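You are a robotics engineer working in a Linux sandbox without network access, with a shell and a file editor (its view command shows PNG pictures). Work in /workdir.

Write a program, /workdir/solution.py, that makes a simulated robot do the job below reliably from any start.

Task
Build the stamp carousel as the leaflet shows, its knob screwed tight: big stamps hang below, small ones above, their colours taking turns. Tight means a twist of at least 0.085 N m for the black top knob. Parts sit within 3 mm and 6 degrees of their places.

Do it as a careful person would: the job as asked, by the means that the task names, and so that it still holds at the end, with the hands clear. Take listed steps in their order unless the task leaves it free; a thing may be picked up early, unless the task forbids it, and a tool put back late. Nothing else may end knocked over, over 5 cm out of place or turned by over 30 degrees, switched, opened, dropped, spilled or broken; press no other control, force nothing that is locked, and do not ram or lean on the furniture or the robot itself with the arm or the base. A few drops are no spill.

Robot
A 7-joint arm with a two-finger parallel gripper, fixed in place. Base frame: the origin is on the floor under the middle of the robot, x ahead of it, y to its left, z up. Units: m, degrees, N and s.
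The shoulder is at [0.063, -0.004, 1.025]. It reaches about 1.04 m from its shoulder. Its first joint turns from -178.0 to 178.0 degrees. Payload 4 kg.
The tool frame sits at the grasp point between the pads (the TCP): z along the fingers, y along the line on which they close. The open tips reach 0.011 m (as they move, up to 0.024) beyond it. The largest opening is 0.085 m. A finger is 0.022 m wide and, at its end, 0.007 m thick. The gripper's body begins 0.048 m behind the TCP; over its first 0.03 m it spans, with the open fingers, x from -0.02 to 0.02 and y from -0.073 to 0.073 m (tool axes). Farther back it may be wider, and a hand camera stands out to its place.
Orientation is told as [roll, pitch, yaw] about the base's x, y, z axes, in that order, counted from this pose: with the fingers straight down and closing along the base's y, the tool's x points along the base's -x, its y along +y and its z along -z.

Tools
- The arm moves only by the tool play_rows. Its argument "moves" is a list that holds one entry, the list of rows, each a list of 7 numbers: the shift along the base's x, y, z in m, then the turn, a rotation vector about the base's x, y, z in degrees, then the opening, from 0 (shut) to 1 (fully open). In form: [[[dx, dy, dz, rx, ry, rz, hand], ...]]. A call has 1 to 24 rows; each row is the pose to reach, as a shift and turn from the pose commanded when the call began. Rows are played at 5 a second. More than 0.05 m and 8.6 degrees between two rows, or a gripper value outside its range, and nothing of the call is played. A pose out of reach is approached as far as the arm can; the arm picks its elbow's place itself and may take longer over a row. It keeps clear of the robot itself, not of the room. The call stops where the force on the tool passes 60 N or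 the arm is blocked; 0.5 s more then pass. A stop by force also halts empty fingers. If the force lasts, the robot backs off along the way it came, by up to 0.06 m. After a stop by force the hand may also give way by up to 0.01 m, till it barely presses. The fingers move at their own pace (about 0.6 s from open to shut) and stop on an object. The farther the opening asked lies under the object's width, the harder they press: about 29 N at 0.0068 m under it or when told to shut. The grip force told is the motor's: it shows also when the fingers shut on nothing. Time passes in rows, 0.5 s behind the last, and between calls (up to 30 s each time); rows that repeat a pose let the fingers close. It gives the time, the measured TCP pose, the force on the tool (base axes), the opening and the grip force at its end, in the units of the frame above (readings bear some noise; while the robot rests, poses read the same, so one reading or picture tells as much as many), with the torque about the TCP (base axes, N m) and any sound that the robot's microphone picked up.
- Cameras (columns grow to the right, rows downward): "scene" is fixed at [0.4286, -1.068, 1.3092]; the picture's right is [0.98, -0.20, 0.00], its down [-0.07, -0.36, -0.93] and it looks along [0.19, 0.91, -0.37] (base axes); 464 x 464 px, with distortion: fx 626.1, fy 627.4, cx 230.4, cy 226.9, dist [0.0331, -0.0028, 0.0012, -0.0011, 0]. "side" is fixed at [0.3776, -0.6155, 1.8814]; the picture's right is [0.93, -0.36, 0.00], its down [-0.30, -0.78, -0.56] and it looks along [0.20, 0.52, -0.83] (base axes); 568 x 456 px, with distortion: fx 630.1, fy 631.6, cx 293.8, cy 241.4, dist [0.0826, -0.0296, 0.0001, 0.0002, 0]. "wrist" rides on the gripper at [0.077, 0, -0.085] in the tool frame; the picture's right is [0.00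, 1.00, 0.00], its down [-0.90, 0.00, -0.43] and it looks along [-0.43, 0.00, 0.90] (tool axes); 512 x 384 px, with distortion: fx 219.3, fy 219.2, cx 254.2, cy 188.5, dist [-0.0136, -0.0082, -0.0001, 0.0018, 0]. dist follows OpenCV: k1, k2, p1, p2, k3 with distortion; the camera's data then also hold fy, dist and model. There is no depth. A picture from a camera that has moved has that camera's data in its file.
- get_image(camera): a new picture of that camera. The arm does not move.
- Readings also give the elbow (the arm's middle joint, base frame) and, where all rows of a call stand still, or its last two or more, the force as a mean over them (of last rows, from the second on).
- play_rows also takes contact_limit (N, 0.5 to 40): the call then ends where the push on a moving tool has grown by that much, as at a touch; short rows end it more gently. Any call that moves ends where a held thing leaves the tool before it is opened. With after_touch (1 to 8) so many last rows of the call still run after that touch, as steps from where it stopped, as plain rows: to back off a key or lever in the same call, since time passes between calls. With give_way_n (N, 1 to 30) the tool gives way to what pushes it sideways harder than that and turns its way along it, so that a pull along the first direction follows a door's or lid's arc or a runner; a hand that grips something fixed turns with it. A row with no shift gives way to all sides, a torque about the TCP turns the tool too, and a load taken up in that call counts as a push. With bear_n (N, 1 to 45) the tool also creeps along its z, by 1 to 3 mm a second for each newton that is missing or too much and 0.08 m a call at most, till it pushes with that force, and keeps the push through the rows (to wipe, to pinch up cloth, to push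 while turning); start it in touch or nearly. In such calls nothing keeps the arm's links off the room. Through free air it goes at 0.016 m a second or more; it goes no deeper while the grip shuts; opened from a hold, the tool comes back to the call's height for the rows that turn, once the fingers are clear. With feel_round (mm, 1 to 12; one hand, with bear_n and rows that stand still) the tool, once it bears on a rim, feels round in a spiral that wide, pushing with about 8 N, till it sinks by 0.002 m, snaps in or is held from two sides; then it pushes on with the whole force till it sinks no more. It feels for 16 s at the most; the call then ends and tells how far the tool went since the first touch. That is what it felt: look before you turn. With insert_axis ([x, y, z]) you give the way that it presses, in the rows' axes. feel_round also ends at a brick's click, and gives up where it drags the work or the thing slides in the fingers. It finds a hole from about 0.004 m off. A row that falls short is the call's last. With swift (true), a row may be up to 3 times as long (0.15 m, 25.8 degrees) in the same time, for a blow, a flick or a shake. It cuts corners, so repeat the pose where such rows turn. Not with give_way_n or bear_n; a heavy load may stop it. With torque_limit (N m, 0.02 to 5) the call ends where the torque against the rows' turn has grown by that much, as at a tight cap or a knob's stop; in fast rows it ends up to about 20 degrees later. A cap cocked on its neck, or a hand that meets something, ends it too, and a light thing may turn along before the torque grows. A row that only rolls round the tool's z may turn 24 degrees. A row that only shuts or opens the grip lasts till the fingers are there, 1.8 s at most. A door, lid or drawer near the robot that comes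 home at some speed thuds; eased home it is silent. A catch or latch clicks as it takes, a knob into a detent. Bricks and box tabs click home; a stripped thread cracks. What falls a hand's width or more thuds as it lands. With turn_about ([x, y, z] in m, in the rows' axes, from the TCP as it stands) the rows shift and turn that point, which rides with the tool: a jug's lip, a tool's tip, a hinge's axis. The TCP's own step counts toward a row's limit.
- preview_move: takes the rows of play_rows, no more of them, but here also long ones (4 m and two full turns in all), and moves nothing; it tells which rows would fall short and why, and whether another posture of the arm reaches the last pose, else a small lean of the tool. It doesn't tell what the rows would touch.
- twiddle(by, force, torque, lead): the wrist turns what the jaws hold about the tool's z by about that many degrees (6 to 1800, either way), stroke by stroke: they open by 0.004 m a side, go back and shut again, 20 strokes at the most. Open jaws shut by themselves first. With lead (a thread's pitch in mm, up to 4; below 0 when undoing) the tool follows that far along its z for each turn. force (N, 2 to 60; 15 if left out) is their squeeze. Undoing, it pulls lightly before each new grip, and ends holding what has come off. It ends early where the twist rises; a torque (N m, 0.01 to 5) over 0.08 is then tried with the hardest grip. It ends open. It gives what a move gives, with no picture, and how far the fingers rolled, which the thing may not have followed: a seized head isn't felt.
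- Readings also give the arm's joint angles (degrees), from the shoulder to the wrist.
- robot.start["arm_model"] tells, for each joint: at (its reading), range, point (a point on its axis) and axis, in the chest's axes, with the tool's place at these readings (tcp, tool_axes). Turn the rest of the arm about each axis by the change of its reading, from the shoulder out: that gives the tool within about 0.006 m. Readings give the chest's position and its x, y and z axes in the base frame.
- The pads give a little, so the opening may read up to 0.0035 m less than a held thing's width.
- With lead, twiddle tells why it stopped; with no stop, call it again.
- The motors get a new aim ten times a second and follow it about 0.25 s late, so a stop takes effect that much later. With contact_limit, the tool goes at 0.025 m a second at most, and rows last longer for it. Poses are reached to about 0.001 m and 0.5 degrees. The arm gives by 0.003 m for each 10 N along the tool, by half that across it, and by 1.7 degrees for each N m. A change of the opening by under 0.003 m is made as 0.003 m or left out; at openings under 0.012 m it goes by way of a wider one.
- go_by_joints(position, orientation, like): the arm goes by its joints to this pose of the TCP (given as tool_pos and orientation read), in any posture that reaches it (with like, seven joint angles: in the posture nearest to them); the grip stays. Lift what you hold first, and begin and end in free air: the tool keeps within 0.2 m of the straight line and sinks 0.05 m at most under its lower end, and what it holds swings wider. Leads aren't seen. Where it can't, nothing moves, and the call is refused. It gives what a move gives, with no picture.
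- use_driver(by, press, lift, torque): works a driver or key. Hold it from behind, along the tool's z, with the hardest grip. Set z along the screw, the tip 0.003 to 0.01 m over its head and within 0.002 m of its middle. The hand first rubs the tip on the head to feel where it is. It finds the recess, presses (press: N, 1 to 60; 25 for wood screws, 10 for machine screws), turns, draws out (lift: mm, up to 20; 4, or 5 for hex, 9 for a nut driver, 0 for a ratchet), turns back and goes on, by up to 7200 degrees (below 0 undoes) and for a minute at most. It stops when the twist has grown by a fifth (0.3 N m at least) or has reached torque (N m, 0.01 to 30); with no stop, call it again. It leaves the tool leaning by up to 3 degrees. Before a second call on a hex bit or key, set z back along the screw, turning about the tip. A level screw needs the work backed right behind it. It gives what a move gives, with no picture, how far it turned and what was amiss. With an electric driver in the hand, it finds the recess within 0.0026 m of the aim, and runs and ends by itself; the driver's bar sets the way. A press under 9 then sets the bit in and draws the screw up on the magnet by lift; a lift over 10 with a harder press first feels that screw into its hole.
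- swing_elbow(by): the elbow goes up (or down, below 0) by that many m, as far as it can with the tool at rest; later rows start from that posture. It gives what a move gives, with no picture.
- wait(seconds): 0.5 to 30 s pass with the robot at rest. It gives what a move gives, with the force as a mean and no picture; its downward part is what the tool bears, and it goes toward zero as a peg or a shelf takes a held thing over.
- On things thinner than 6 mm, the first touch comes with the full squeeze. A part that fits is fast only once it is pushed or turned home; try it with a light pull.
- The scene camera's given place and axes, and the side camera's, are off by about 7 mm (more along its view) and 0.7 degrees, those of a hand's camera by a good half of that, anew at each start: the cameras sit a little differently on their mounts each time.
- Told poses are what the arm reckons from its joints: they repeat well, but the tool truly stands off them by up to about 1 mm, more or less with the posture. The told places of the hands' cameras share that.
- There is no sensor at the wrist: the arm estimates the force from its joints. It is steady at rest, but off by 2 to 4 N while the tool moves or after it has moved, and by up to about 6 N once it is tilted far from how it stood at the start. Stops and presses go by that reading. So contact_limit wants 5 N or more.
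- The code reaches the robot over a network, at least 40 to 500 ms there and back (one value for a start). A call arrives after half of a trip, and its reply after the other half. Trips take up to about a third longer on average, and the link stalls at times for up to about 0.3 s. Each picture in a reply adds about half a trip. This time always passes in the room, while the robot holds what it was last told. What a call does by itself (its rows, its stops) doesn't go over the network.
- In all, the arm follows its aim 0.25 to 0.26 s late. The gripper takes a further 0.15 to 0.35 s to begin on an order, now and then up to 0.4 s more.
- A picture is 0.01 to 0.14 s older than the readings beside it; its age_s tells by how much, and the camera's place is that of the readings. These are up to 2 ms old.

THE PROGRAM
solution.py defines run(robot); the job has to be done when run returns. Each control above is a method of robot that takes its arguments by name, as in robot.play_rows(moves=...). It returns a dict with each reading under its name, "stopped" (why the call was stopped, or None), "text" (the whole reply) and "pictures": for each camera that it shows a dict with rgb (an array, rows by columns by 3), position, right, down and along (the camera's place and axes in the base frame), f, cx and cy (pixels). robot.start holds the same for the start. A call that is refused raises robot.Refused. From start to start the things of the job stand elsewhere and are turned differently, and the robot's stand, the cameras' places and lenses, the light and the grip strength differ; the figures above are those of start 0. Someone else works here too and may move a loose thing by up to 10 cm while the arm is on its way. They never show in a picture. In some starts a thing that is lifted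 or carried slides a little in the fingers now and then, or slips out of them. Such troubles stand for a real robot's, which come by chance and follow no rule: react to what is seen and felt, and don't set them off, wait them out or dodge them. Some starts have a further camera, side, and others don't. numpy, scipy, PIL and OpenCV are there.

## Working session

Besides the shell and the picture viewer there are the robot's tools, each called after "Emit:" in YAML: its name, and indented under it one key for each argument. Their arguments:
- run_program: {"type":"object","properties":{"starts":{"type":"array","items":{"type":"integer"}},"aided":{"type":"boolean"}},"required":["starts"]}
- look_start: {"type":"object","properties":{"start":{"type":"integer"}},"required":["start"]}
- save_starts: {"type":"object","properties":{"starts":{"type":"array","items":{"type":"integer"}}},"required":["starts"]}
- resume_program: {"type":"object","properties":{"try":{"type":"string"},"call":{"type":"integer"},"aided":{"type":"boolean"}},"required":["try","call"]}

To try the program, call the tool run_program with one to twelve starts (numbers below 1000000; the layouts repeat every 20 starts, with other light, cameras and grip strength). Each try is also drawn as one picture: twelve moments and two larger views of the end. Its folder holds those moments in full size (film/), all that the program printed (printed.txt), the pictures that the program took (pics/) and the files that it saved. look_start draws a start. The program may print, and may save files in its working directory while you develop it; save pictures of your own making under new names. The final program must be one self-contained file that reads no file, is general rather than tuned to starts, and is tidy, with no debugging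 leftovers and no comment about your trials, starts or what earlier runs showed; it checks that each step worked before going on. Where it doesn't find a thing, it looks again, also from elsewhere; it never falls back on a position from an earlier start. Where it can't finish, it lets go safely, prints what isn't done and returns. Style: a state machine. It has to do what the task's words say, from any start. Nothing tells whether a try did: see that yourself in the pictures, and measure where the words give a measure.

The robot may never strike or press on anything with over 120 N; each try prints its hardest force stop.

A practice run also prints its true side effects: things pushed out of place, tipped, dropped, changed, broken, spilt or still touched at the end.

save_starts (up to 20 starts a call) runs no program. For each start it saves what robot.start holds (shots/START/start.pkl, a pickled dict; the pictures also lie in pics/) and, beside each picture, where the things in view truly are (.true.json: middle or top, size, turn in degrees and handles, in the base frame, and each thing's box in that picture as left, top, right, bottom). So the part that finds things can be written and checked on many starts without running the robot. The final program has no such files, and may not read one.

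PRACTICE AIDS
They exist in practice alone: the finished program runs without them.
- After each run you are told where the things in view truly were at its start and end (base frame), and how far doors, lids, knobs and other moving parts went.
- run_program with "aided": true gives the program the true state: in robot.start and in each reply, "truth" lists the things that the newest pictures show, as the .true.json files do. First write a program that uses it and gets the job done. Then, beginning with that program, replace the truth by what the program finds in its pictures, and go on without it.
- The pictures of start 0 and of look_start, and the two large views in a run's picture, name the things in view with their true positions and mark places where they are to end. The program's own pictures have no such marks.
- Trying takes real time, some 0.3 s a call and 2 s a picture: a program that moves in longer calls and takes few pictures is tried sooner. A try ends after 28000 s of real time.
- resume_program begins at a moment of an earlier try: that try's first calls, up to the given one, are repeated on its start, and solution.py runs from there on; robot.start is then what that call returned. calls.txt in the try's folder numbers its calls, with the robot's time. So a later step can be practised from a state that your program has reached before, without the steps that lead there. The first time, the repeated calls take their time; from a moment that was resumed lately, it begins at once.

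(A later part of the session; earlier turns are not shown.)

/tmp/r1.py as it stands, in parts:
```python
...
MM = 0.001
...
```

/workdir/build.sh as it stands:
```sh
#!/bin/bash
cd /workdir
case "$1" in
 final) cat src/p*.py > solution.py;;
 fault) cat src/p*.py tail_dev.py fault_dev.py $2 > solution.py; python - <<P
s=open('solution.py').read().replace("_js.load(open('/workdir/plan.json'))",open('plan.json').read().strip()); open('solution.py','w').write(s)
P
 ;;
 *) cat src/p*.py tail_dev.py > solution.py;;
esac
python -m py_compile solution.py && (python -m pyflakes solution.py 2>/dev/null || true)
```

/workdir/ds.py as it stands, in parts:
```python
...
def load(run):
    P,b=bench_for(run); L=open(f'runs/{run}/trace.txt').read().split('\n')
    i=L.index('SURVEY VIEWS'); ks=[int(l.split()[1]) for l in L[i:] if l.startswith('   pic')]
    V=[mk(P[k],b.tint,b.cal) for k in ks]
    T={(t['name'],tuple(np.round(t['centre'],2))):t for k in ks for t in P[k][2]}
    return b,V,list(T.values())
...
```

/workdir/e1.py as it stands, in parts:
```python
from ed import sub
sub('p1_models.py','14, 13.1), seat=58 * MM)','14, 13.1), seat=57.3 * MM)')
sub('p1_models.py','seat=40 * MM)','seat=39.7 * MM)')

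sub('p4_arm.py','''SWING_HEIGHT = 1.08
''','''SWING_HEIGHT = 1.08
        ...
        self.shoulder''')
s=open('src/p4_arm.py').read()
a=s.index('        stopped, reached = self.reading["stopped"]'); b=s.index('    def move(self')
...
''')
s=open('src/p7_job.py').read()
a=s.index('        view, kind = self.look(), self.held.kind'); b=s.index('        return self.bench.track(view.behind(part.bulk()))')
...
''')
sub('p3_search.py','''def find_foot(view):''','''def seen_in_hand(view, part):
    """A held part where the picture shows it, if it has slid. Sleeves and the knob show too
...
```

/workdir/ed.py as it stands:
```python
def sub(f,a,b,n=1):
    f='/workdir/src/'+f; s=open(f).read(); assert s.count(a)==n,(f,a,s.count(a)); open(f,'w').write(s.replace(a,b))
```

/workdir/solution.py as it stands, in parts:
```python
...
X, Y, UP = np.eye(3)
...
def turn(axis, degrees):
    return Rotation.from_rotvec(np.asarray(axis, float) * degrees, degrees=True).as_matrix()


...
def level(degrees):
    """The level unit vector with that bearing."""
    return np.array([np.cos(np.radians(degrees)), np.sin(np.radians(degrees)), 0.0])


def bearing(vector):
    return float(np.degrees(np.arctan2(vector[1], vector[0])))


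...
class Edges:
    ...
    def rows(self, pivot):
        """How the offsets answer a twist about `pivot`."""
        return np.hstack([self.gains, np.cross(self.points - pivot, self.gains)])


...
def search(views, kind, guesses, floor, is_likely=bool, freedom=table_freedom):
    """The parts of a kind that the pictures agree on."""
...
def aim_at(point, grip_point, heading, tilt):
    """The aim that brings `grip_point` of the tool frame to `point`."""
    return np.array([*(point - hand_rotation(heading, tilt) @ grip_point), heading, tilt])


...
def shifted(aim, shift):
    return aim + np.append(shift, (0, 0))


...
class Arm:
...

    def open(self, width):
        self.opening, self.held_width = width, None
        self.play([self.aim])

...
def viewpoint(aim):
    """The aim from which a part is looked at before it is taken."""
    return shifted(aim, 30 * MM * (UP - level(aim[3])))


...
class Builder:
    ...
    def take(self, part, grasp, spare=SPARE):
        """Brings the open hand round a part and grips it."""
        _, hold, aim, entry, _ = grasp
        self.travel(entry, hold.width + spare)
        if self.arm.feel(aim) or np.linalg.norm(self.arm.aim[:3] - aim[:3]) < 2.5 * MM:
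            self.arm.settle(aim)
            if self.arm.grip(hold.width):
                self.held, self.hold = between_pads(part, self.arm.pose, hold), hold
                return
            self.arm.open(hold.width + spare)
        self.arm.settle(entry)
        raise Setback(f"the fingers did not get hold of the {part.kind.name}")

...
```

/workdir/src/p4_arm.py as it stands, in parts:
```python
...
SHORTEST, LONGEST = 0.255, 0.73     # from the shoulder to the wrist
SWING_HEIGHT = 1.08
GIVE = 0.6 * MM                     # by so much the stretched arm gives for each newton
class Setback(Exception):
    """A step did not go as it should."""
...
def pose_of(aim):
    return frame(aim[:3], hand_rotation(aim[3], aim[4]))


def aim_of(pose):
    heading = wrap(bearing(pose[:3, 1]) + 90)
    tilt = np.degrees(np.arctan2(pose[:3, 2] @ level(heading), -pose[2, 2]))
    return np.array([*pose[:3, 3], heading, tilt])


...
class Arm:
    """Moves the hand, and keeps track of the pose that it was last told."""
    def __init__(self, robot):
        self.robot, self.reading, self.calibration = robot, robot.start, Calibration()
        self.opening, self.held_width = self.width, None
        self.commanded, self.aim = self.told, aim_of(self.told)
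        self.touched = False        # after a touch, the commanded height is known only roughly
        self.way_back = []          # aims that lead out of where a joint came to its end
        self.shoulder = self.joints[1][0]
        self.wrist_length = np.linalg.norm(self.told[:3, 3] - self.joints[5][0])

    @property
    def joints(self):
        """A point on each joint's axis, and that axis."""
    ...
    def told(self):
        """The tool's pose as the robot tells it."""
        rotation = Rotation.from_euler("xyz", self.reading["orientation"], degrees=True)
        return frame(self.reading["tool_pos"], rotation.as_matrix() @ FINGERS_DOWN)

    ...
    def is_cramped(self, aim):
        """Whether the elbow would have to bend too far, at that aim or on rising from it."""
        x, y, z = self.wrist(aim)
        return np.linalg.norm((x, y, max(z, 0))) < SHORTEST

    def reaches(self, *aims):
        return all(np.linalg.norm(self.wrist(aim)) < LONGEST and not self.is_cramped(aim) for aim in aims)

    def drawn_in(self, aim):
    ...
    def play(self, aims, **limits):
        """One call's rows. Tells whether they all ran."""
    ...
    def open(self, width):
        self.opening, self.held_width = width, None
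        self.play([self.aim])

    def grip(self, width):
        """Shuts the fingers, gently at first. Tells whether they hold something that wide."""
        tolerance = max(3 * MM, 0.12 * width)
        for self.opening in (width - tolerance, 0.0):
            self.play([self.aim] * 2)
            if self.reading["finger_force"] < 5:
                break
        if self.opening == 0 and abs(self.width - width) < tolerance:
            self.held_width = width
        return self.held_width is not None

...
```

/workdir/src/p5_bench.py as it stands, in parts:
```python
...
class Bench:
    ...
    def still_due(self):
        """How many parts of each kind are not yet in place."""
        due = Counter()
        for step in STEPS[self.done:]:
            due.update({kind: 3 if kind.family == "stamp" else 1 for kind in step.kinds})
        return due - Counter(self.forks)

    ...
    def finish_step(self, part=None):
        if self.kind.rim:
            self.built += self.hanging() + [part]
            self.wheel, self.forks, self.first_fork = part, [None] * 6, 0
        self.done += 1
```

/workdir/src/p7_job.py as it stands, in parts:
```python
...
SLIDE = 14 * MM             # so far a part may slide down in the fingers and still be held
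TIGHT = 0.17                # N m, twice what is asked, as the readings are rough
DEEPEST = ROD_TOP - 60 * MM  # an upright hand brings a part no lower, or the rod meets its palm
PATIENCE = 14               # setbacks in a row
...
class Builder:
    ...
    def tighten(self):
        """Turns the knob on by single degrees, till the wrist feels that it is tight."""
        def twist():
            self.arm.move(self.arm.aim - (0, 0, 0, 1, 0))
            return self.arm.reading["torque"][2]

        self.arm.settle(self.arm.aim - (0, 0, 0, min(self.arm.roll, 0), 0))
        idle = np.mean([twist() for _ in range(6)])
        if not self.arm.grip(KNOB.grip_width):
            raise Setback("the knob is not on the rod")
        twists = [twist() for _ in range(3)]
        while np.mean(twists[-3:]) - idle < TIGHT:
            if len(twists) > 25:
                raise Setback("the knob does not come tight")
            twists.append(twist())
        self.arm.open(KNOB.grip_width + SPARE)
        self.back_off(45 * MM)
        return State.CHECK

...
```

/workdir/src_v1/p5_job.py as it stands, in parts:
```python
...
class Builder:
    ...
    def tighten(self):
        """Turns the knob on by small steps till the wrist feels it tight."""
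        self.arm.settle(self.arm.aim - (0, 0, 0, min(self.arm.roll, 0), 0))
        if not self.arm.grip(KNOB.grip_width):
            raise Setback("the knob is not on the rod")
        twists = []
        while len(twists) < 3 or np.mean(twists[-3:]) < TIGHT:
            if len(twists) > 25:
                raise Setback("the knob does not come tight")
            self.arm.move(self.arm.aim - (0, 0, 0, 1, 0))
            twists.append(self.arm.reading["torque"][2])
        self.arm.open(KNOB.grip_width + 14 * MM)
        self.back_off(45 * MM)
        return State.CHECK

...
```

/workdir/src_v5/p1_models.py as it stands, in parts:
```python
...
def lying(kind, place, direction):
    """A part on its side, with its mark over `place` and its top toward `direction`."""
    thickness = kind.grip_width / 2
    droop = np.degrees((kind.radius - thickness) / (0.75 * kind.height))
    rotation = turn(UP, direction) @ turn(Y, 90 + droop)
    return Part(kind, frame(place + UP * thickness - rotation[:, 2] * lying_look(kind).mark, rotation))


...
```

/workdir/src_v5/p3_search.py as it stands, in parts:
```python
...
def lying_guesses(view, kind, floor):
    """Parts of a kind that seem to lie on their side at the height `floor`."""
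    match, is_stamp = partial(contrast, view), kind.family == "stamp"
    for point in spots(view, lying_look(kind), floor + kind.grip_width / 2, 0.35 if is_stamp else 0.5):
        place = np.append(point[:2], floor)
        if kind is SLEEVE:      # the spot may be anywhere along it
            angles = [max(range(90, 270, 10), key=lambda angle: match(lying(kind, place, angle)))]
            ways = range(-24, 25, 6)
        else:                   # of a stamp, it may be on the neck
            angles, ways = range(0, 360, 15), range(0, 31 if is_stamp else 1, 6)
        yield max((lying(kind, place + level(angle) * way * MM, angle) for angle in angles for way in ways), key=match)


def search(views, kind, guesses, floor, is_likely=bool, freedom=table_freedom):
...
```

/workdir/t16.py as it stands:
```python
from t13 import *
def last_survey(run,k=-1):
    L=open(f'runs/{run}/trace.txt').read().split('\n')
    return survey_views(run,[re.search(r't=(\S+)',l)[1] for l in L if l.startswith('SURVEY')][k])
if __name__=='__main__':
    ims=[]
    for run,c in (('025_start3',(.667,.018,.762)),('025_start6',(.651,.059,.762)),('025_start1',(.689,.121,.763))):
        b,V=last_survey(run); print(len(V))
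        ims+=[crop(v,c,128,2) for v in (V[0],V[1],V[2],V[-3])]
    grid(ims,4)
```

```bash
cd /workdir && cat > e2.py <<'E'
from ed import sub
sub('p4_arm.py','''        for self.opening in (width - tolerance, 0.0):
            self.play([self.aim] * 2)
            if self.reading["finger_force"] < 5:
                break
        if self.opening == 0 and abs(self.width - width) < tolerance:
            self.held_width = width
''','''        self.opening = width - tolerance
        self.play([self.aim] * 2)
        if self.width > self.opening + MM:
            self.opening = 0.0
            self.play([self.aim] * 2)
            if abs(self.width - width) < tolerance:
                self.held_width = width
''')
E
python e2.py; cat jl.py; python jl.py 037_start3 618 640 | cut -c1-150; python - <<'E'
import pickle
C=pickle.load(open('/workdir/runs/037_start3/calls.pkl','rb'))
print(C[0][2]['arm_model']['range'])
for i in range(626,633):
    if 'out of reach' in C[i][2].get('text',''): print(i,C[i][2]['text'][:500])
E
```

```text
import pickle,sys
C=pickle.load(open(f'runs/{sys.argv[1]}/calls.pkl','rb'))
for i,c in list(enumerate(C))[int(sys.argv[2]):int(sys.argv[3])]:
    if isinstance(c[2],dict) and 'joint angles' in c[2]:
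        print(i,c[0][:5],c[2]['tool_pos'],c[2]['orientation'],[round(a) for a in c[2]['joint angles']],c[2]['grip_width'],'OOR' if 'out of reach' in c[2].get('text','') else '')
    elif isinstance(c[2],str): print(i,c[0],c[2])
618 play_ [0.5328, 0.1512, 0.7688] [0.0, 54.9, 149.8] [86, 74, 58, 120, 22, 0, -114] 0.0273 
619 play_ [0.5333, 0.1511, 0.8003] [-0.1, 54.9, 149.8] [87, 69, 60, 121, 24, 2, -111] 0.0273 
620 play_ [0.5331, 0.1506, 0.8391] [0.0, 54.8, 149.9] [87, 63, 62, 122, 25, 5, -107] 0.0273 
621 play_ [0.5068, 0.1655, 0.8392] [-0.1, 54.8, 149.8] [92, 63, 61, 123, 24, 8, -108] 0.0313 
623 play_ [0.5337, 0.1512, 0.7889] [-0.1, 54.9, 149.4] [86, 71, 59, 120, 20, 2, -109] 0.0313 
624 play_ [0.5335, 0.1505, 0.769] [-0.1, 54.8, 149.3] [86, 74, 58, 120, 18, 1, -110] 0.0313 
625 play_ [0.5335, 0.1505, 0.7691] [-0.1, 54.8, 149.4] [86, 74, 58, 120, 18, 1, -110] 0.0313 
626 play_ [0.5335, 0.1506, 0.7691] [-0.1, 54.8, 149.4] [86, 74, 58, 120, 18, 1, -110] 0.0165 
627 play_ [0.5335, 0.1505, 0.7691] [-0.1, 54.8, 149.4] [86, 74, 58, 120, 18, 1, -110] 0.0165 
628 play_ [0.5333, 0.1515, 0.7891] [-0.1, 54.8, 149.3] [86, 71, 59, 121, 19, 2, -109] 0.0165 
629 play_ [0.5324, 0.1507, 0.8822] [-0.1, 54.8, 149.3] [88, 56, 64, 121, 28, 11, -105] 0.0165 
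630 play_ [0.5636, 0.1391, 0.882] [-0.2, -37.1, -180.0] [9, 69, -9, 29, -1, 118, -16] 0.0165 OOR
631 play_ [0.5514, 0.1438, 0.8826] [0.1, -7.7, 160.9] [11, 41, -5, 79, -1, 67, -33] 0.0165 
632 play_ [0.5516, 0.1438, 0.8823] [0.1, -7.8, 160.9] [11, 41, -5, 79, -1, 67, -33] 0.0165 
633 play_ [0.5338, 0.1497, 0.7859] [0.3, 55.1, 150.3] [86, 72, 59, 121, 19, 1, -108] 0.0165 
634 play_ [0.533, 0.1508, 0.769] [0.2, 55.1, 150.3] [86, 74, 58, 120, 18, 0, -109] 0.0165 
635 play_ [0.5331, 0.1507, 0.769] [0.2, 55.0, 150.2] [86, 74, 58, 120, 18, 0, -109] 0.0273 
636 play_ [0.5329, 0.1504, 0.8001] [0.3, 55.0, 150.3] [87, 70, 60, 121, 19, 2, -106] 0.0273 
637 play_ [0.5334, 0.1503, 0.8398] [0.2, 54.9, 150.2] [88, 63, 62, 122, 21, 5, -103] 0.0273 
638 play_ [0.5072, 0.1662, 0.8393] [0.2, 55.0, 150.2] [92, 63, 62, 123, 19, 8, -104] 0.0313 
[[-175.0, 175.0], [-126.0, 126.0], [-175.0, 175.0], [2.0, 145.0], [-175.0, 175.0], [-117.0, 117.0], [-175.0, 175.0]]
630 time_s: 1105.7
tool_pos: [0.5636, 0.1391, 0.882]
orientation: [-0.2, -37.1, -180.0]
force: [0.0, 0.0, 1.2]
torque: [-0.13, 0.04, 0.02]
grip_width: 0.0165
finger_force: 38.0
joint angles: [9.2, 69.4, -9.2, 29.2, -0.8, 117.6, -15.5]
elbow: [0.4489, 0.0579, 1.174]
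out of reach, approached as far as the arm can: row 15 (row 15: joint 6 at its end (1 is at the shoulder); short by 0.012 m and 0.0 degrees)
joints allow a turn about the tool's z of: [160.0, -190.0]
chest position: [-0.0001, -0.0001, 1.0
```

```bash
cd /workdir && python - <<'E'
import pickle,numpy as np
C=pickle.load(open('runs/037_start5/calls.pkl','rb'))
last=None
for i,c in enumerate(C):
    if isinstance(c[2],dict) and c[2].get('truth'):
        y=[x['yaw'] for x in c[2]['truth'] if 'foot' in x['name']]
        if y and y[0]!=last: print(i,c[0],c[2].get('time_s'),y); last=y[0]
for i in range(len(C)-48,len(C)):
    c=C[i]
    if isinstance(c[2],dict) and 'torque' in c[2]: print(i,c[0],c[2]['time_s'],c[2]['tool_pos'],round(c[2]['joint angles'][6],1),c[2]['torque'][2],c[2]['grip_width'],(c[2]['stopped'] or '')[:50], c[2].get('rolled',''))
E
```

```text
0 start 0.0 [-91.0]
689 play_rows 1343.4 [-90.0]
694 play_rows 1356.8 [-89.0]
710 play_rows 1540.0 [-90.0]
718 play_rows 1547.3 [-91.0]
719 play_rows 1548.2 [-92.0]
720 play_rows 1549.2 [-93.0]
721 play_rows 1550.1 [-94.0]
722 play_rows 1551.0 [-95.0]
723 play_rows 1551.9 [-96.0]
724 play_rows 1552.8 [-97.0]
725 play_rows 1553.7 [-98.0]
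727 play_rows 1555.5 [-99.0]
728 play_rows 1556.4 [-100.0]
686 play_rows 1317.9 [0.72, 0.0523, 0.9839] 4.6 0.09 0.026  
687 play_rows 1322.2 [0.7202, 0.0523, 0.9844] 136.8 0.02 0.026  
688 play_rows 1326.0 [0.7208, 0.0524, 0.9675] 137.3 0.18 0.026 stopped in row 16: the force on the tool changed b 
689 play_rows 1343.4 [0.7211, 0.0514, 0.967] 137.5 -0.16 0.0256  
690 play_rows 1348.3 [0.72, 0.0517, 0.9664] 3.9 -0.11 0.0256  
691 play_rows 1353.3 [0.7201, 0.0523, 0.966] -135.6 -0.02 0.0256  
692 play_rows 1354.2 [0.7202, 0.0521, 0.966] -135.8 0.03 0.0256  
693 play_rows 1356.0 [0.7194, 0.0532, 0.966] -136.0 -0.01 0.0256 stopped in row 5: the force on the tool changed by 
694 play_rows 1356.8 [0.7195, 0.0531, 0.966] -136.1 -0.02 0.0256  
695 twiddle 1417.1 [0.7189, 0.0535, 0.9641] -162.3 0.08 0.0388  
696 play_rows 1418.2 [0.7204, 0.0523, 0.9638] -162.3 0.08 0.0388  
697 twiddle 1489.8 [0.7198, 0.0537, 0.9621] -153.8 0.16 0.0388  
698 play_rows 1490.9 [0.7205, 0.0526, 0.9611] -154.1 0.11 0.0388  
699 twiddle 1528.3 [0.7197, 0.0534, 0.961] 15.7 0.07 0.0388 the twist at the wrist rose to the torque asked fo 
700 play_rows 1529.4 [0.7206, 0.0523, 0.9608] 15.9 0.15 0.0388  
701 play_rows 1530.5 [0.7206, 0.0523, 0.9609] 15.9 0.15 0.0388  
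702 play_rows 1531.4 [0.7206, 0.0523, 0.9608] 15.1 0.09 0.0388  
703 play_rows 1532.3 [0.7206, 0.0523, 0.9608] 14.1 0.03 0.0388  
704 play_rows 1533.2 [0.7206, 0.0524, 0.9608] 13.2 -0.03 0.0388  
705 play_rows 1534.1 [0.7206, 0.0523, 0.9608] 12.2 -0.05 0.0388  
706 play_rows 1535.0 [0.7206, 0.0523, 0.9609] 11.3 0.01 0.0388  
707 play_rows 1535.9 [0.7206, 0.0523, 0.9609] 10.3 0.03 0.0388  
708 play_rows 1537.6 [0.7205, 0.0534, 0.9609] 10.4 0.05 0.026  
709 play_rows 1539.1 [0.7204, 0.0534, 0.9609] 10.4 0.04 0.026  
710 play_rows 1540.0 [0.7208, 0.0535, 0.9609] 9.7 0.13 0.026  
711 play_rows 1541.0 [0.7208, 0.0534, 0.9609] 8.6 0.12 0.026  
712 play_rows 1541.9 [0.7208, 0.0534, 0.9609] 7.9 0.11 0.026  
713 play_rows 1542.8 [0.7208, 0.0533, 0.9609] 6.8 0.07 0.026  
714 play_rows 1543.7 [0.7208, 0.0533, 0.9609] 6.0 0.11 0.026  
715 play_rows 1544.6 [0.7208, 0.0532, 0.9609] 4.7 0.16 0.026  
716 play_rows 1545.5 [0.7209, 0.0532, 0.9609] 4.1 0.15 0.026  
717 play_rows 1546.4 [0.7211, 0.0528, 0.9609] 2.8 0.18 0.026  
718 play_rows 1547.3 [0.7214, 0.0523, 0.9609] 2.2 0.18 0.026  
719 play_rows 1548.2 [0.7213, 0.0511, 0.9611] 1.1 0.01 0.026  
720 play_rows 1549.2 [0.7216, 0.0501, 0.9607] 0.0 0.05 0.026  
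721 play_rows 1550.1 [0.7214, 0.0499, 0.9607] -0.6 0.13 0.026  
722 play_rows 1551.0 [0.7209, 0.0496, 0.9609] -1.6 0.19 0.026  
723 play_rows 1551.9 [0.7202, 0.0499, 0.9607] -2.8 0.14 0.026  
724 play_rows 1552.8 [0.7199, 0.0504, 0.9607] -3.6 0.16 0.026  
725 play_rows 1553.7 [0.7204, 0.0514, 0.9609] -4.8 0.06 0.026  
726 play_rows 1554.6 [0.7203, 0.0516, 0.9609] -5.4 0.26 0.026  
727 play_rows 1555.5 [0.7201, 0.0519, 0.9607] -6.4 0.21 0.026  
728 play_rows 1556.4 [0.7203, 0.0524, 0.9607] -7.3 0.21 0.026  
729 play_rows 1557.7 [0.7205, 0.0522, 0.9606] -7.7 -0.15 0.0412  
730 play_rows 1559.2 [0.7209, 0.0525, 1.0061] -7.8 -0.06 0.0412  
732 play_rows 1560.7 [0.7207, 0.0516, 1.0265] -7.9 0.0 0.0412  
733 play_rows 1563.6 [0.5798, 0.0522, 1.0258] -9.4 0.05 0.0412  
```

```bash
cd /workdir && cat > tight.py <<'E'
import pickle,numpy as np,glob,sys
for f in sorted(glob.glob('runs/%s*/calls.pkl'%sys.argv[1])):
    C=pickle.load(open(f,'rb'))
    tw=[i for i,c in enumerate(C) if c[0]=='twiddle']
    if not tw: continue
    i=tw[-1]; rest=[c[2] for c in C[i+1:] if isinstance(c[2],dict) and 'torque' in c[2]]
    k=next((j for j,r in enumerate(rest) if r['grip_width']<.028),None)
    if k is None: continue
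    held=[r for r in rest[k:] if r['grip_width']<.028]
    idle=[r['torque'][2] for r in rest[max(k-6,0):k]]
    fy=lambda r:[x['yaw'] for x in r.get('truth',[]) if 'foot' in x['name']]
    y0=fy(held[0])
    spin=[j for j,r in enumerate(held) if y0 and fy(r) and fy(r)[0]<=y0[0]-2]
    print(f.split('/')[1][:3]+f.split('start')[1].split('/')[0].rjust(3),'F%d'%held[-1]['finger_force'],'idle %3d'%(np.mean(idle)*100),'|',' '.join('%d'%round(r['torque'][2]*100) for r in held),'| spin',spin[:1], (fy(held[-1])[0]-y0[0]) if y0 else '')
E
python tight.py 02[0-9]; python tight.py 03
```

```text
020 34 F28 idle   4 | 7 13 27 29 | spin [] 
020 35 F28 idle  -6 | -6 7 7 12 9 11 | spin [] 
020 36 F21 idle  14 | 14 22 24 24 30 52 | spin [] 
020 37 F41 idle   7 | 12 28 27 28 | spin [] 
020 38 F28 idle  -9 | 0 13 12 -2 | spin [] 
020 39 F34 idle  -1 | 1 14 16 4 4 11 3 1 31 15 | spin [] 
020 40 F34 idle -12 | -12 6 7 7 | spin [] 
020 41 F20 idle   0 | -4 13 16 20 | spin [] 
020 42 F44 idle   2 | 3 10 4 6 8 9 10 7 10 35 36 | spin [] 
020 43 F43 idle -16 | -5 6 -1 4 | spin [] 
020 44 F27 idle   0 | 4 12 15 11 17 14 16 36 | spin [] 
023 33 F26 idle -11 | -23 -1 -7 4 6 -4 -5 -6 -8 -1 11 18 | spin [] 
023 45 F43 idle  15 | 18 24 30 54 | spin [] 
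023 46 F26 idle  -5 | -12 1 7 7 8 13 15 | spin [] 
024 45 F43 idle  17 | 22 38 39 35 | spin [] 0.0
024 47 F22 idle   6 | 2 19 20 25 24 25 | spin [] 0.0
025  4 F32 idle  -3 | -6 2 7 4 11 8 10 11 31 | spin [] 0.0
025  5 F39 idle  -8 | -1 17 14 17 | spin [] 0.0
025  9 F33 idle   3 | 5 19 22 28 | spin [] 0.0
036  0 F28 idle  -7 | 1 2 9 12 10 | spin [] 0.0
036 33 F26 idle -12 | -11 -11 9 4 9 | spin [] 0.0
036 38 F27 idle  -7 | -7 -6 10 10 14 | spin [] 0.0
036 46 F25 idle  -3 | 0 -1 15 12 12 8 9 9 20 20 | spin [] 0.0
036 47 F23 idle   4 | 8 7 21 17 13 16 15 19 35 | spin [] 0.0
036  8 F28 idle  -3 | -6 -6 12 9 13 22 | spin [] 0.0
037  2 F27 idle  -2 | -3 -1 10 14 17 16 | spin [] 0.0
037  4 F32 idle  -2 | 6 7 18 20 21 | spin [] 0.0
037  5 F38 idle   1 | 5 4 13 12 11 7 11 16 15 18 18 1 5 13 19 14 16 6 26 21 21 | spin [10] -11.0
037  6 F35 idle   4 | 5 5 26 17 13 12 14 18 21 29 | spin [] -1.0
037  9 F33 idle  14 | 16 14 18 15 15 15 11 15 31 47 49 | spin [] -1.0
```

```bash
cd /workdir && cat > e2.py <<'E'
from ed import sub
sub('p7_job.py','''TIGHT = 0.17                # N m, twice what is asked, as the readings are rough
''','''TIGHT = 0.085               # N m, the twist that the knob has to hold
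ROUGHNESS = 0.12            # N m, by which a single reading of the twist may be off
''')
sub('p7_job.py','''            return self.arm.reading["torque"][2]

''','''            return self.arm.reading["torque"][2]

        def is_tight(twists):
            return any(np.mean(twists[-count:]) > TIGHT + ROUGHNESS / np.sqrt(count)
                       for count in range(3, len(twists) + 1))

''')
sub('p7_job.py','''        twists = [twist() for _ in range(3)]
        while np.mean(twists[-3:]) - idle < TIGHT:
            if len(twists) > 25:
                raise Setback("the knob does not come tight")
            twists.append(twist())
''','''        twists = []
        while not is_tight(twists):
            if len(twists) > 16:
                raise Setback("the knob does not come tight")
            twists.append(twist() - idle)
''')
sub('p4_arm.py','''SWING_HEIGHT''','''SHARPEST = 112                      # bend of the wrist
SWING_HEIGHT''') if False else None
s=open('src/p4_arm.py').read()
s=s.replace('''SWING_HEIGHT = 1.08''','''SHARPEST = 112                      # bend of the wrist
SWING_HEIGHT = 1.08''',1)
s=s.replace('''        self.shoulder = self.joints[1][0]
        self.wrist_length = np.linalg.norm(self.told[:3, 3] - self.joints[5][0])
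''','''        corners = [point for point, _ in self.joints[1::2]] + [self.told[:3, 3]]
        self.shoulder = corners[0]
        self.upper_arm, self.forearm, self.wrist_length = np.linalg.norm(np.diff(corners, axis=0), axis=1)
''',1)
s=s.replace('''    def reaches(self, *aims):
        return all(np.linalg.norm(self.wrist(aim)) < LONGEST and not self.is_cramped(aim) for aim in aims)
''','''    def bend(self, aim):
        """How far the wrist would have to bend, with the elbow up."""
        wrist = self.wrist(aim)
        span, hinge = np.linalg.norm(wrist), level(bearing(wrist) + 90)
        cosine = (span ** 2 + self.forearm ** 2 - self.upper_arm ** 2) / (2 * span * self.forearm)
        forearm = turn(hinge, np.degrees(np.arccos(min(cosine, 1)))) @ wrist / span
        return np.degrees(np.arccos(forearm @ pose_of(aim)[:3, 2]))

    def reaches(self, *aims):
        return all(np.linalg.norm(self.wrist(aim)) < LONGEST and not self.is_cramped(aim)
                   and self.bend(aim) < SHARPEST for aim in aims)
''',1)
open('src/p4_arm.py','w').write(s)
E
python e2.py; ./build.sh final; python - <<'E'
import pickle,glob,numpy as np,types
exec(open('/workdir/solution.py').read())
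for f in sorted(glob.glob('/workdir/runs/03[67]*/calls.pkl')):
    C=pickle.load(open(f,'rb')); arm=Arm(types.SimpleNamespace(start=C[0][2])); rows=[]
    for c in C:
        if isinstance(c[2],dict) and 'joint angles' in c[2]:
            arm.reading=c[2]; a=aim_of(arm.told); rows.append((arm.bend(a),c[2]['joint angles'][5]))
    r=np.array(rows); hi=r[r[:,0]>85]
    print(f.split('/')[3],round(arm.upper_arm,3),round(arm.forearm,3),round(arm.wrist_length,3),'max est %.0f max real %.0f'%(r[:,0].max(),r[:,1].max()),'err>85: ',(hi[:,0]-hi[:,1]).min().round(1) if len(hi) else '',(hi[:,0]-hi[:,1]).max().round(1) if len(hi) else '')
E
```

```text
036_start0 0.421 0.314 0.31 max est 106 max real 108 err>85:  -8.7 11.6
036_start33 0.421 0.314 0.31 max est 107 max real 104 err>85:  -3.9 3.1
036_start38 0.421 0.314 0.31 max est 106 max real 104 err>85:  -4.0 11.9
036_start46 0.421 0.314 0.309 max est 104 max real 105 err>85:  -5.5 -0.3
036_start47 0.421 0.314 0.309 max est 108 max real 106 err>85:  -3.3 12.9
036_start8 0.421 0.314 0.31 max est 103 max real 101 err>85:  -6.4 1.7
037_start1 0.421 0.314 0.31 max est 95 max real 96 err>85:  -1.0 -1.0
037_start2 0.421 0.314 0.31 max est 108 max real 103 err>85:  -8.2 11.6
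037_start3 0.421 0.314 0.309 max est 117 max real 118 err>85:  -1.8 12.8
037_start4 0.421 0.314 0.309 max est 105 max real 108 err>85:  -7.2 -0.2
037_start5 0.421 0.314 0.31 max est 111 max real 113 err>85:  -15.1 13.1
037_start6 0.421 0.314 0.309 max est 105 max real 105 err>85:  -8.5 13.1
037_start7 0.421 0.314 0.309 max est 106 max real 100 err>85:  6.3 7.5
037_start9 0.421 0.314 0.309 max est 107 max real 110 err>85:  -5.9 -0.8
```

```bash
cd /workdir && ls shots | tr '\n' ' '; python - <<'E'
import pickle,glob,numpy as np,types,json
exec(open('/workdir/solution.py').read())
C=pickle.load(open('/workdir/runs/036_start0/calls.pkl','rb')); arm=Arm(types.SimpleNamespace(start=C[0][2]))
import re
ks=[]
for f in sorted(glob.glob('/workdir/runs/0[23]*/trace.txt')):
    m=re.search(r'^   rod .*knob \[(\d+), (-?\d+), (\d+)\]',open(f).read(),re.M)
    if m: ks.append([int(x) for x in m.groups()])
ks=np.array(ks); print(ks.min(0),ks.max(0))
for x in (.7,.75,.78,.8,.82,.85,.88):
    for y in (-.25,):
        aim=aim_at(np.array([x,y,.757]),np.array([0,0,.016]),0,0)
        print(x,y,[ (round(arm.bend(a)),round(np.linalg.norm(arm.wrist(a)),3)) for a in (aim,viewpoint(aim),shifted(aim,.08*UP))])
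E
```

```text
0 1 10 11 12 13 14 15 16 17 18 19 2 3 4 5 6 7 8 9 [580   9 744] [597  64 745]
0.7 -0.25 [(70, np.float64(0.685)), (67, np.float64(0.66)), (80, np.float64(0.696))]
0.75 -0.25 [(88, np.float64(0.732)), (79, np.float64(0.707)), (101, np.float64(0.742))]
0.78 -0.25 [(94, np.float64(0.76)), (94, np.float64(0.735)), (100, np.float64(0.77))]
0.8 -0.25 [(94, np.float64(0.779)), (97, np.float64(0.753)), (100, np.float64(0.789))]
0.82 -0.25 [(94, np.float64(0.798)), (97, np.float64(0.772)), (100, np.float64(0.807))]
0.85 -0.25 [(94, np.float64(0.826)), (96, np.float64(0.8)), (99, np.float64(0.836))]
0.88 -0.25 [(94, np.float64(0.855)), (96, np.float64(0.829)), (99, np.float64(0.864))]
```

```bash
cd /workdir && cat mkresume.py; grep -n "^SURVEY" runs/037_start3/trace.txt | cat -n | tail -3
```

```text
"""mkresume.py run k n [extra.py]: dev build that takes over at the k-th SURVEY of a run and stops after n parts; prints the call to resume from"""
import sys,base64,subprocess
from t16 import *
run,k,n=sys.argv[1],int(sys.argv[2]),int(sys.argv[3])
b,V=last_survey(run,k); b0=startup(runpics(run)); L=open(f'runs/{run}/trace.txt').read().split('\n')
t0=float([re.search(r't=(\S+)',l)[1] for l in L if l.startswith('SURVEY')][k]); C=pickle.load(open(f'runs/{run}/calls.pkl','rb'))
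call=next(i for i,c in enumerate(C) if isinstance(c[2],dict) and c[2].get('time_s')==t0 and 'tool_pos' in c[2])
wheels=[]
for j,kind in ((2,BIG_WHEEL),(6,SMALL_WHEEL)):
    if b.done>j:
        d=b.done; b.done=j; b.finish_step(b.fit_wheel(standing(kind,b.rod+UP*STEPS[j].seat),V[:3])); b.recount_forks(V[:3]); b.done=d
        wheels.append((j,b.wheel.pose,[f and STEPS[j+1].kinds.index(f)+1 for f in b.forks],b.first_fork))
data=dict(model=C[0][2]['arm_model'],cal=tuple(b.cal),tint=b.tint,rod=b.rod,yaw=b0.yaw,done=b.done,pegs=[tuple(p) for p in b0.pegs],places=b0.places,wheels=wheels)
tail=f'''
import base64 as _b64
_DATA = {base64.b64encode(pickle.dumps(data))!r}
def _resumed(robot):
    d = _pk.loads(_b64.b64decode(_DATA))
    spy = _Spy(robot); spy.start = dict(robot.start, arm_model=d['model'])
    B = Builder(spy); B.arm.calibration = Calibration(*d['cal']); B.tint = d['tint']; B.arm.adopt(B.arm.reading)
    b = B.bench = Bench(standing(FOOT, d['rod'])); b.yaw, b.pegs, b.places = d['yaw'], [Column(*p) for p in d["pegs"]], d["places"]
    for j, pose, forks, first in d['wheels']:
        b.done = j; b.finish_step(Part(STEPS[j].kinds[0], pose)); b.forks = [f and STEPS[j + 1].kinds[f - 1] for f in forks]; b.first_fork = first
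    b.done = d['done']; B.setbacks = 1; B.start = lambda: State.SURVEY; left = [{n}]; check = B.check
    def chk():
        s = check(); left[0] -= B.setbacks == 0
        return s if left[0] else State.DONE
    B.check = chk
    return B
def run(robot):
    try: _resumed(robot).run()
    except Exception:
        _say(_tb.format_exc()); raise
    finally:
        open('trace.txt', 'w').write('\\n'.join(_TR) + '\\n'); _pk.dump(_CALLS, open('calls.pkl', 'wb'))
'''
subprocess.run(['./build.sh','dev']); open('solution.py','a').write(tail+(open(sys.argv[4]).read() if len(sys.argv)>4 else ''))
print('resume',run,'call',call,'t',t0,[w[2] for w in wheels]); print([l for l in open(f'runs/{run}/calls.txt') if l.split() and l.split()[0].rstrip(':.')==str(call)][:1])
     5	386:SURVEY t=687.6 step=6 fork=1
     6	515:SURVEY t=889.1 step=7 fork=2
     7	564:SURVEY t=959.7 step=7 fork=2
```

```bash
cd /workdir && python mkresume.py 037_start3 6 1
```

```text
resume 037_start3 call 545 t 959.7 [[None, None, None, 1, 2, None], [2, 1, None, None, 2, 1]]
['545 959.7 s play_rows\n']
```

Emit:
resume_program:
  try: "037_start3"
  call: 545
  aided: true

```text
start 3: the program ran to its end; ended at 1030 s after 42 calls; force stops 0; side effects: none; picture: runs/038_start3/film.png
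truly, at the start (base frame, m): carousel foot middle [0.723, 0.013, 0.841], turned -88.0 degrees; steel sleeve middle [0.571, 0.069, 0.772], turned -88.0 degrees; white washer middle [0.624, 0.072, 0.754], turned -88.0 degrees; big stamp wheel middle [0.733, 0.189, 0.756], turned -88.0 degrees; big red stamp middle [0.621, 0.137, 0.773], turned -88.0 degrees; big blue stamp middle [0.563, 0.135, 0.773], turned -88.0 degrees; big red stamp middle [0.619, 0.199, 0.773], turned -88.0 degrees; big blue stamp middle [0.561, 0.197, 0.773], turned -88.0 degrees; big red stamp middle [0.558, 0.259, 0.773], turned -88.0 degrees; big blue stamp middle [0.616, 0.261, 0.773], turned -88.0 degrees; steel sleeve middle [0.576, -0.054, 0.772], turned -88.0 degrees; white washer middle [0.629, -0.052, 0.754], turned -88.0 degrees; small stamp wheel middle [0.754, -0.151, 0.756], turned -88.0 degrees; small green stamp middle [0.631, -0.118, 0.768], turned -88.0 degrees; small yellow stamp middle [0.573, -0.121, 0.768], turned -88.0 degrees; small green stamp middle [0.634, -0.18, 0.768], turned -88.0 degrees
truly, at the end (base frame, m): carousel foot middle [0.724, 0.013, 0.841], turned -87.0 degrees; steel sleeve middle [0.724, 0.013, 0.871], turned -96.0 degrees; white washer middle [0.724, 0.013, 0.9], turned -177.0 degrees; big stamp wheel middle [0.724, 0.013, 0.831], turned -87.0 degrees; big red stamp middle [0.728, -0.044, 0.81], turned -158.0 degrees; big blue stamp middle [0.721, 0.072, 0.81], turned 153.0 degrees; big red stamp middle [0.673, 0.04, 0.81], turned -146.0 degrees; big blue stamp middle [0.776, -0.013, 0.81], turned 34.0 degrees; big red stamp middle [0.773, 0.045, 0.81], turned 94.0 degrees; big blue stamp middle [0.676, -0.019, 0.81], turned -87.0 degrees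; steel sleeve middle [0.725, 0.013, 0.788], turned -101.0 degrees; white washer middle [0.725, 0.013, 0.817], turned -123.0 degrees; small stamp wheel middle [0.724, 0.013, 0.914], turned -149.0 degrees; small green stamp middle [0.723, 0.054, 0.896], turned 151.0 degrees; small yellow stamp middle [0.759, 0.034, 0.896], turned 90.0 degrees; small green stamp middle [0.761, -0.007, 0.896], turned 30.0 degrees
```

```bash
cd /workdir && cat > e2.py <<'E'
from ed import sub
sub('p5_bench.py','''        self.done += 1
''','''        self.done += 1
        self.loose = [other for other in self.loose if other.kind in self.still_due()]
''')
E
python e2.py; ./build.sh final; rm -rf src_v6; cp -r src src_v6; awk 'length>112' solution.py | wc -l; awk 'length>116 {print FILENAME": "FNR": "length}' solution.py; wc solution.py; python - <<'E'
import ast,re,collections
s=open('/workdir/solution.py').read(); t=ast.parse(s)
names=collections.Counter(re.findall(r'[A-Za-z_]\w*',re.sub(r'#.*','',s)))
defs=set()
for n in ast.walk(t):
    if isinstance(n,(ast.FunctionDef,ast.ClassDef)): defs.add(n.name)
    elif isinstance(n,ast.Name) and isinstance(n.ctx,ast.Store): defs.add(n.id)
    elif isinstance(n,ast.Attribute) and isinstance(n.ctx,ast.Store): defs.add(n.attr)
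    elif isinstance(n,ast.alias): defs.add(n.asname or n.name)
    elif isinstance(n,ast.arg): defs.add(n.arg)
print(sorted(d for d in defs if names[d]<2))
print(re.findall(r'open\(.{0,20}',s)[:20]); print([l for l in s.split('\n') if 'print(' in l or 'truth' in l])
E
```

```text
11
solution.py: 637: 119
 1896 10972 89289 solution.py
['check', 'choose', 'finish', 'give_up', 'park', 'put_down', 'recover', 'regrip', 'screw', 'survey', 'tighten', 'unwind']
['open(self, width):', 'open(hold.width + spare)', 'open(self.hold.width + 11', 'open(kind.grip_width + SP', 'open(KNOB.grip_width + SP', 'open(max(self.arm.width, ']
['    """How the truth differs from what the robot tells."""', '        print(f"Setback in {state.name}: {trouble}")', '        print("The carousel is built, and its knob is tight.")', '        print("Not done:", ", ".join(step.name for step in left) or "moving the hand away")']
```

```bash
cd /workdir && sed -i 's/arm\.open(/arm.open_to(/g; s/def open(self, width)/def open_to(self, width)/' src/p*.py && cat > e2.py <<'E'
from ed import sub
sub('p1_models.py','How the truth differs from what the robot tells.','How the real poses differ from those that the robot tells.')
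sub('p3_search.py','''        yield max((lying(kind, place + level(angle) * way * MM, angle) for angle in angles for way in ways), key=match)
''','''        yield max((lying(kind, place + level(angle) * way * MM, angle)
                   for angle in angles for way in ways), key=match)
''')
E
python e2.py; ./build.sh final; grep -c "open_to" solution.py; grep -n "\.open(\|truth" solution.py; rm -rf src_v6; cp -r src src_v6; md5sum solution.py
```

```text
6
af61e637edc2c520a96fd7a017a8d881  solution.py
```

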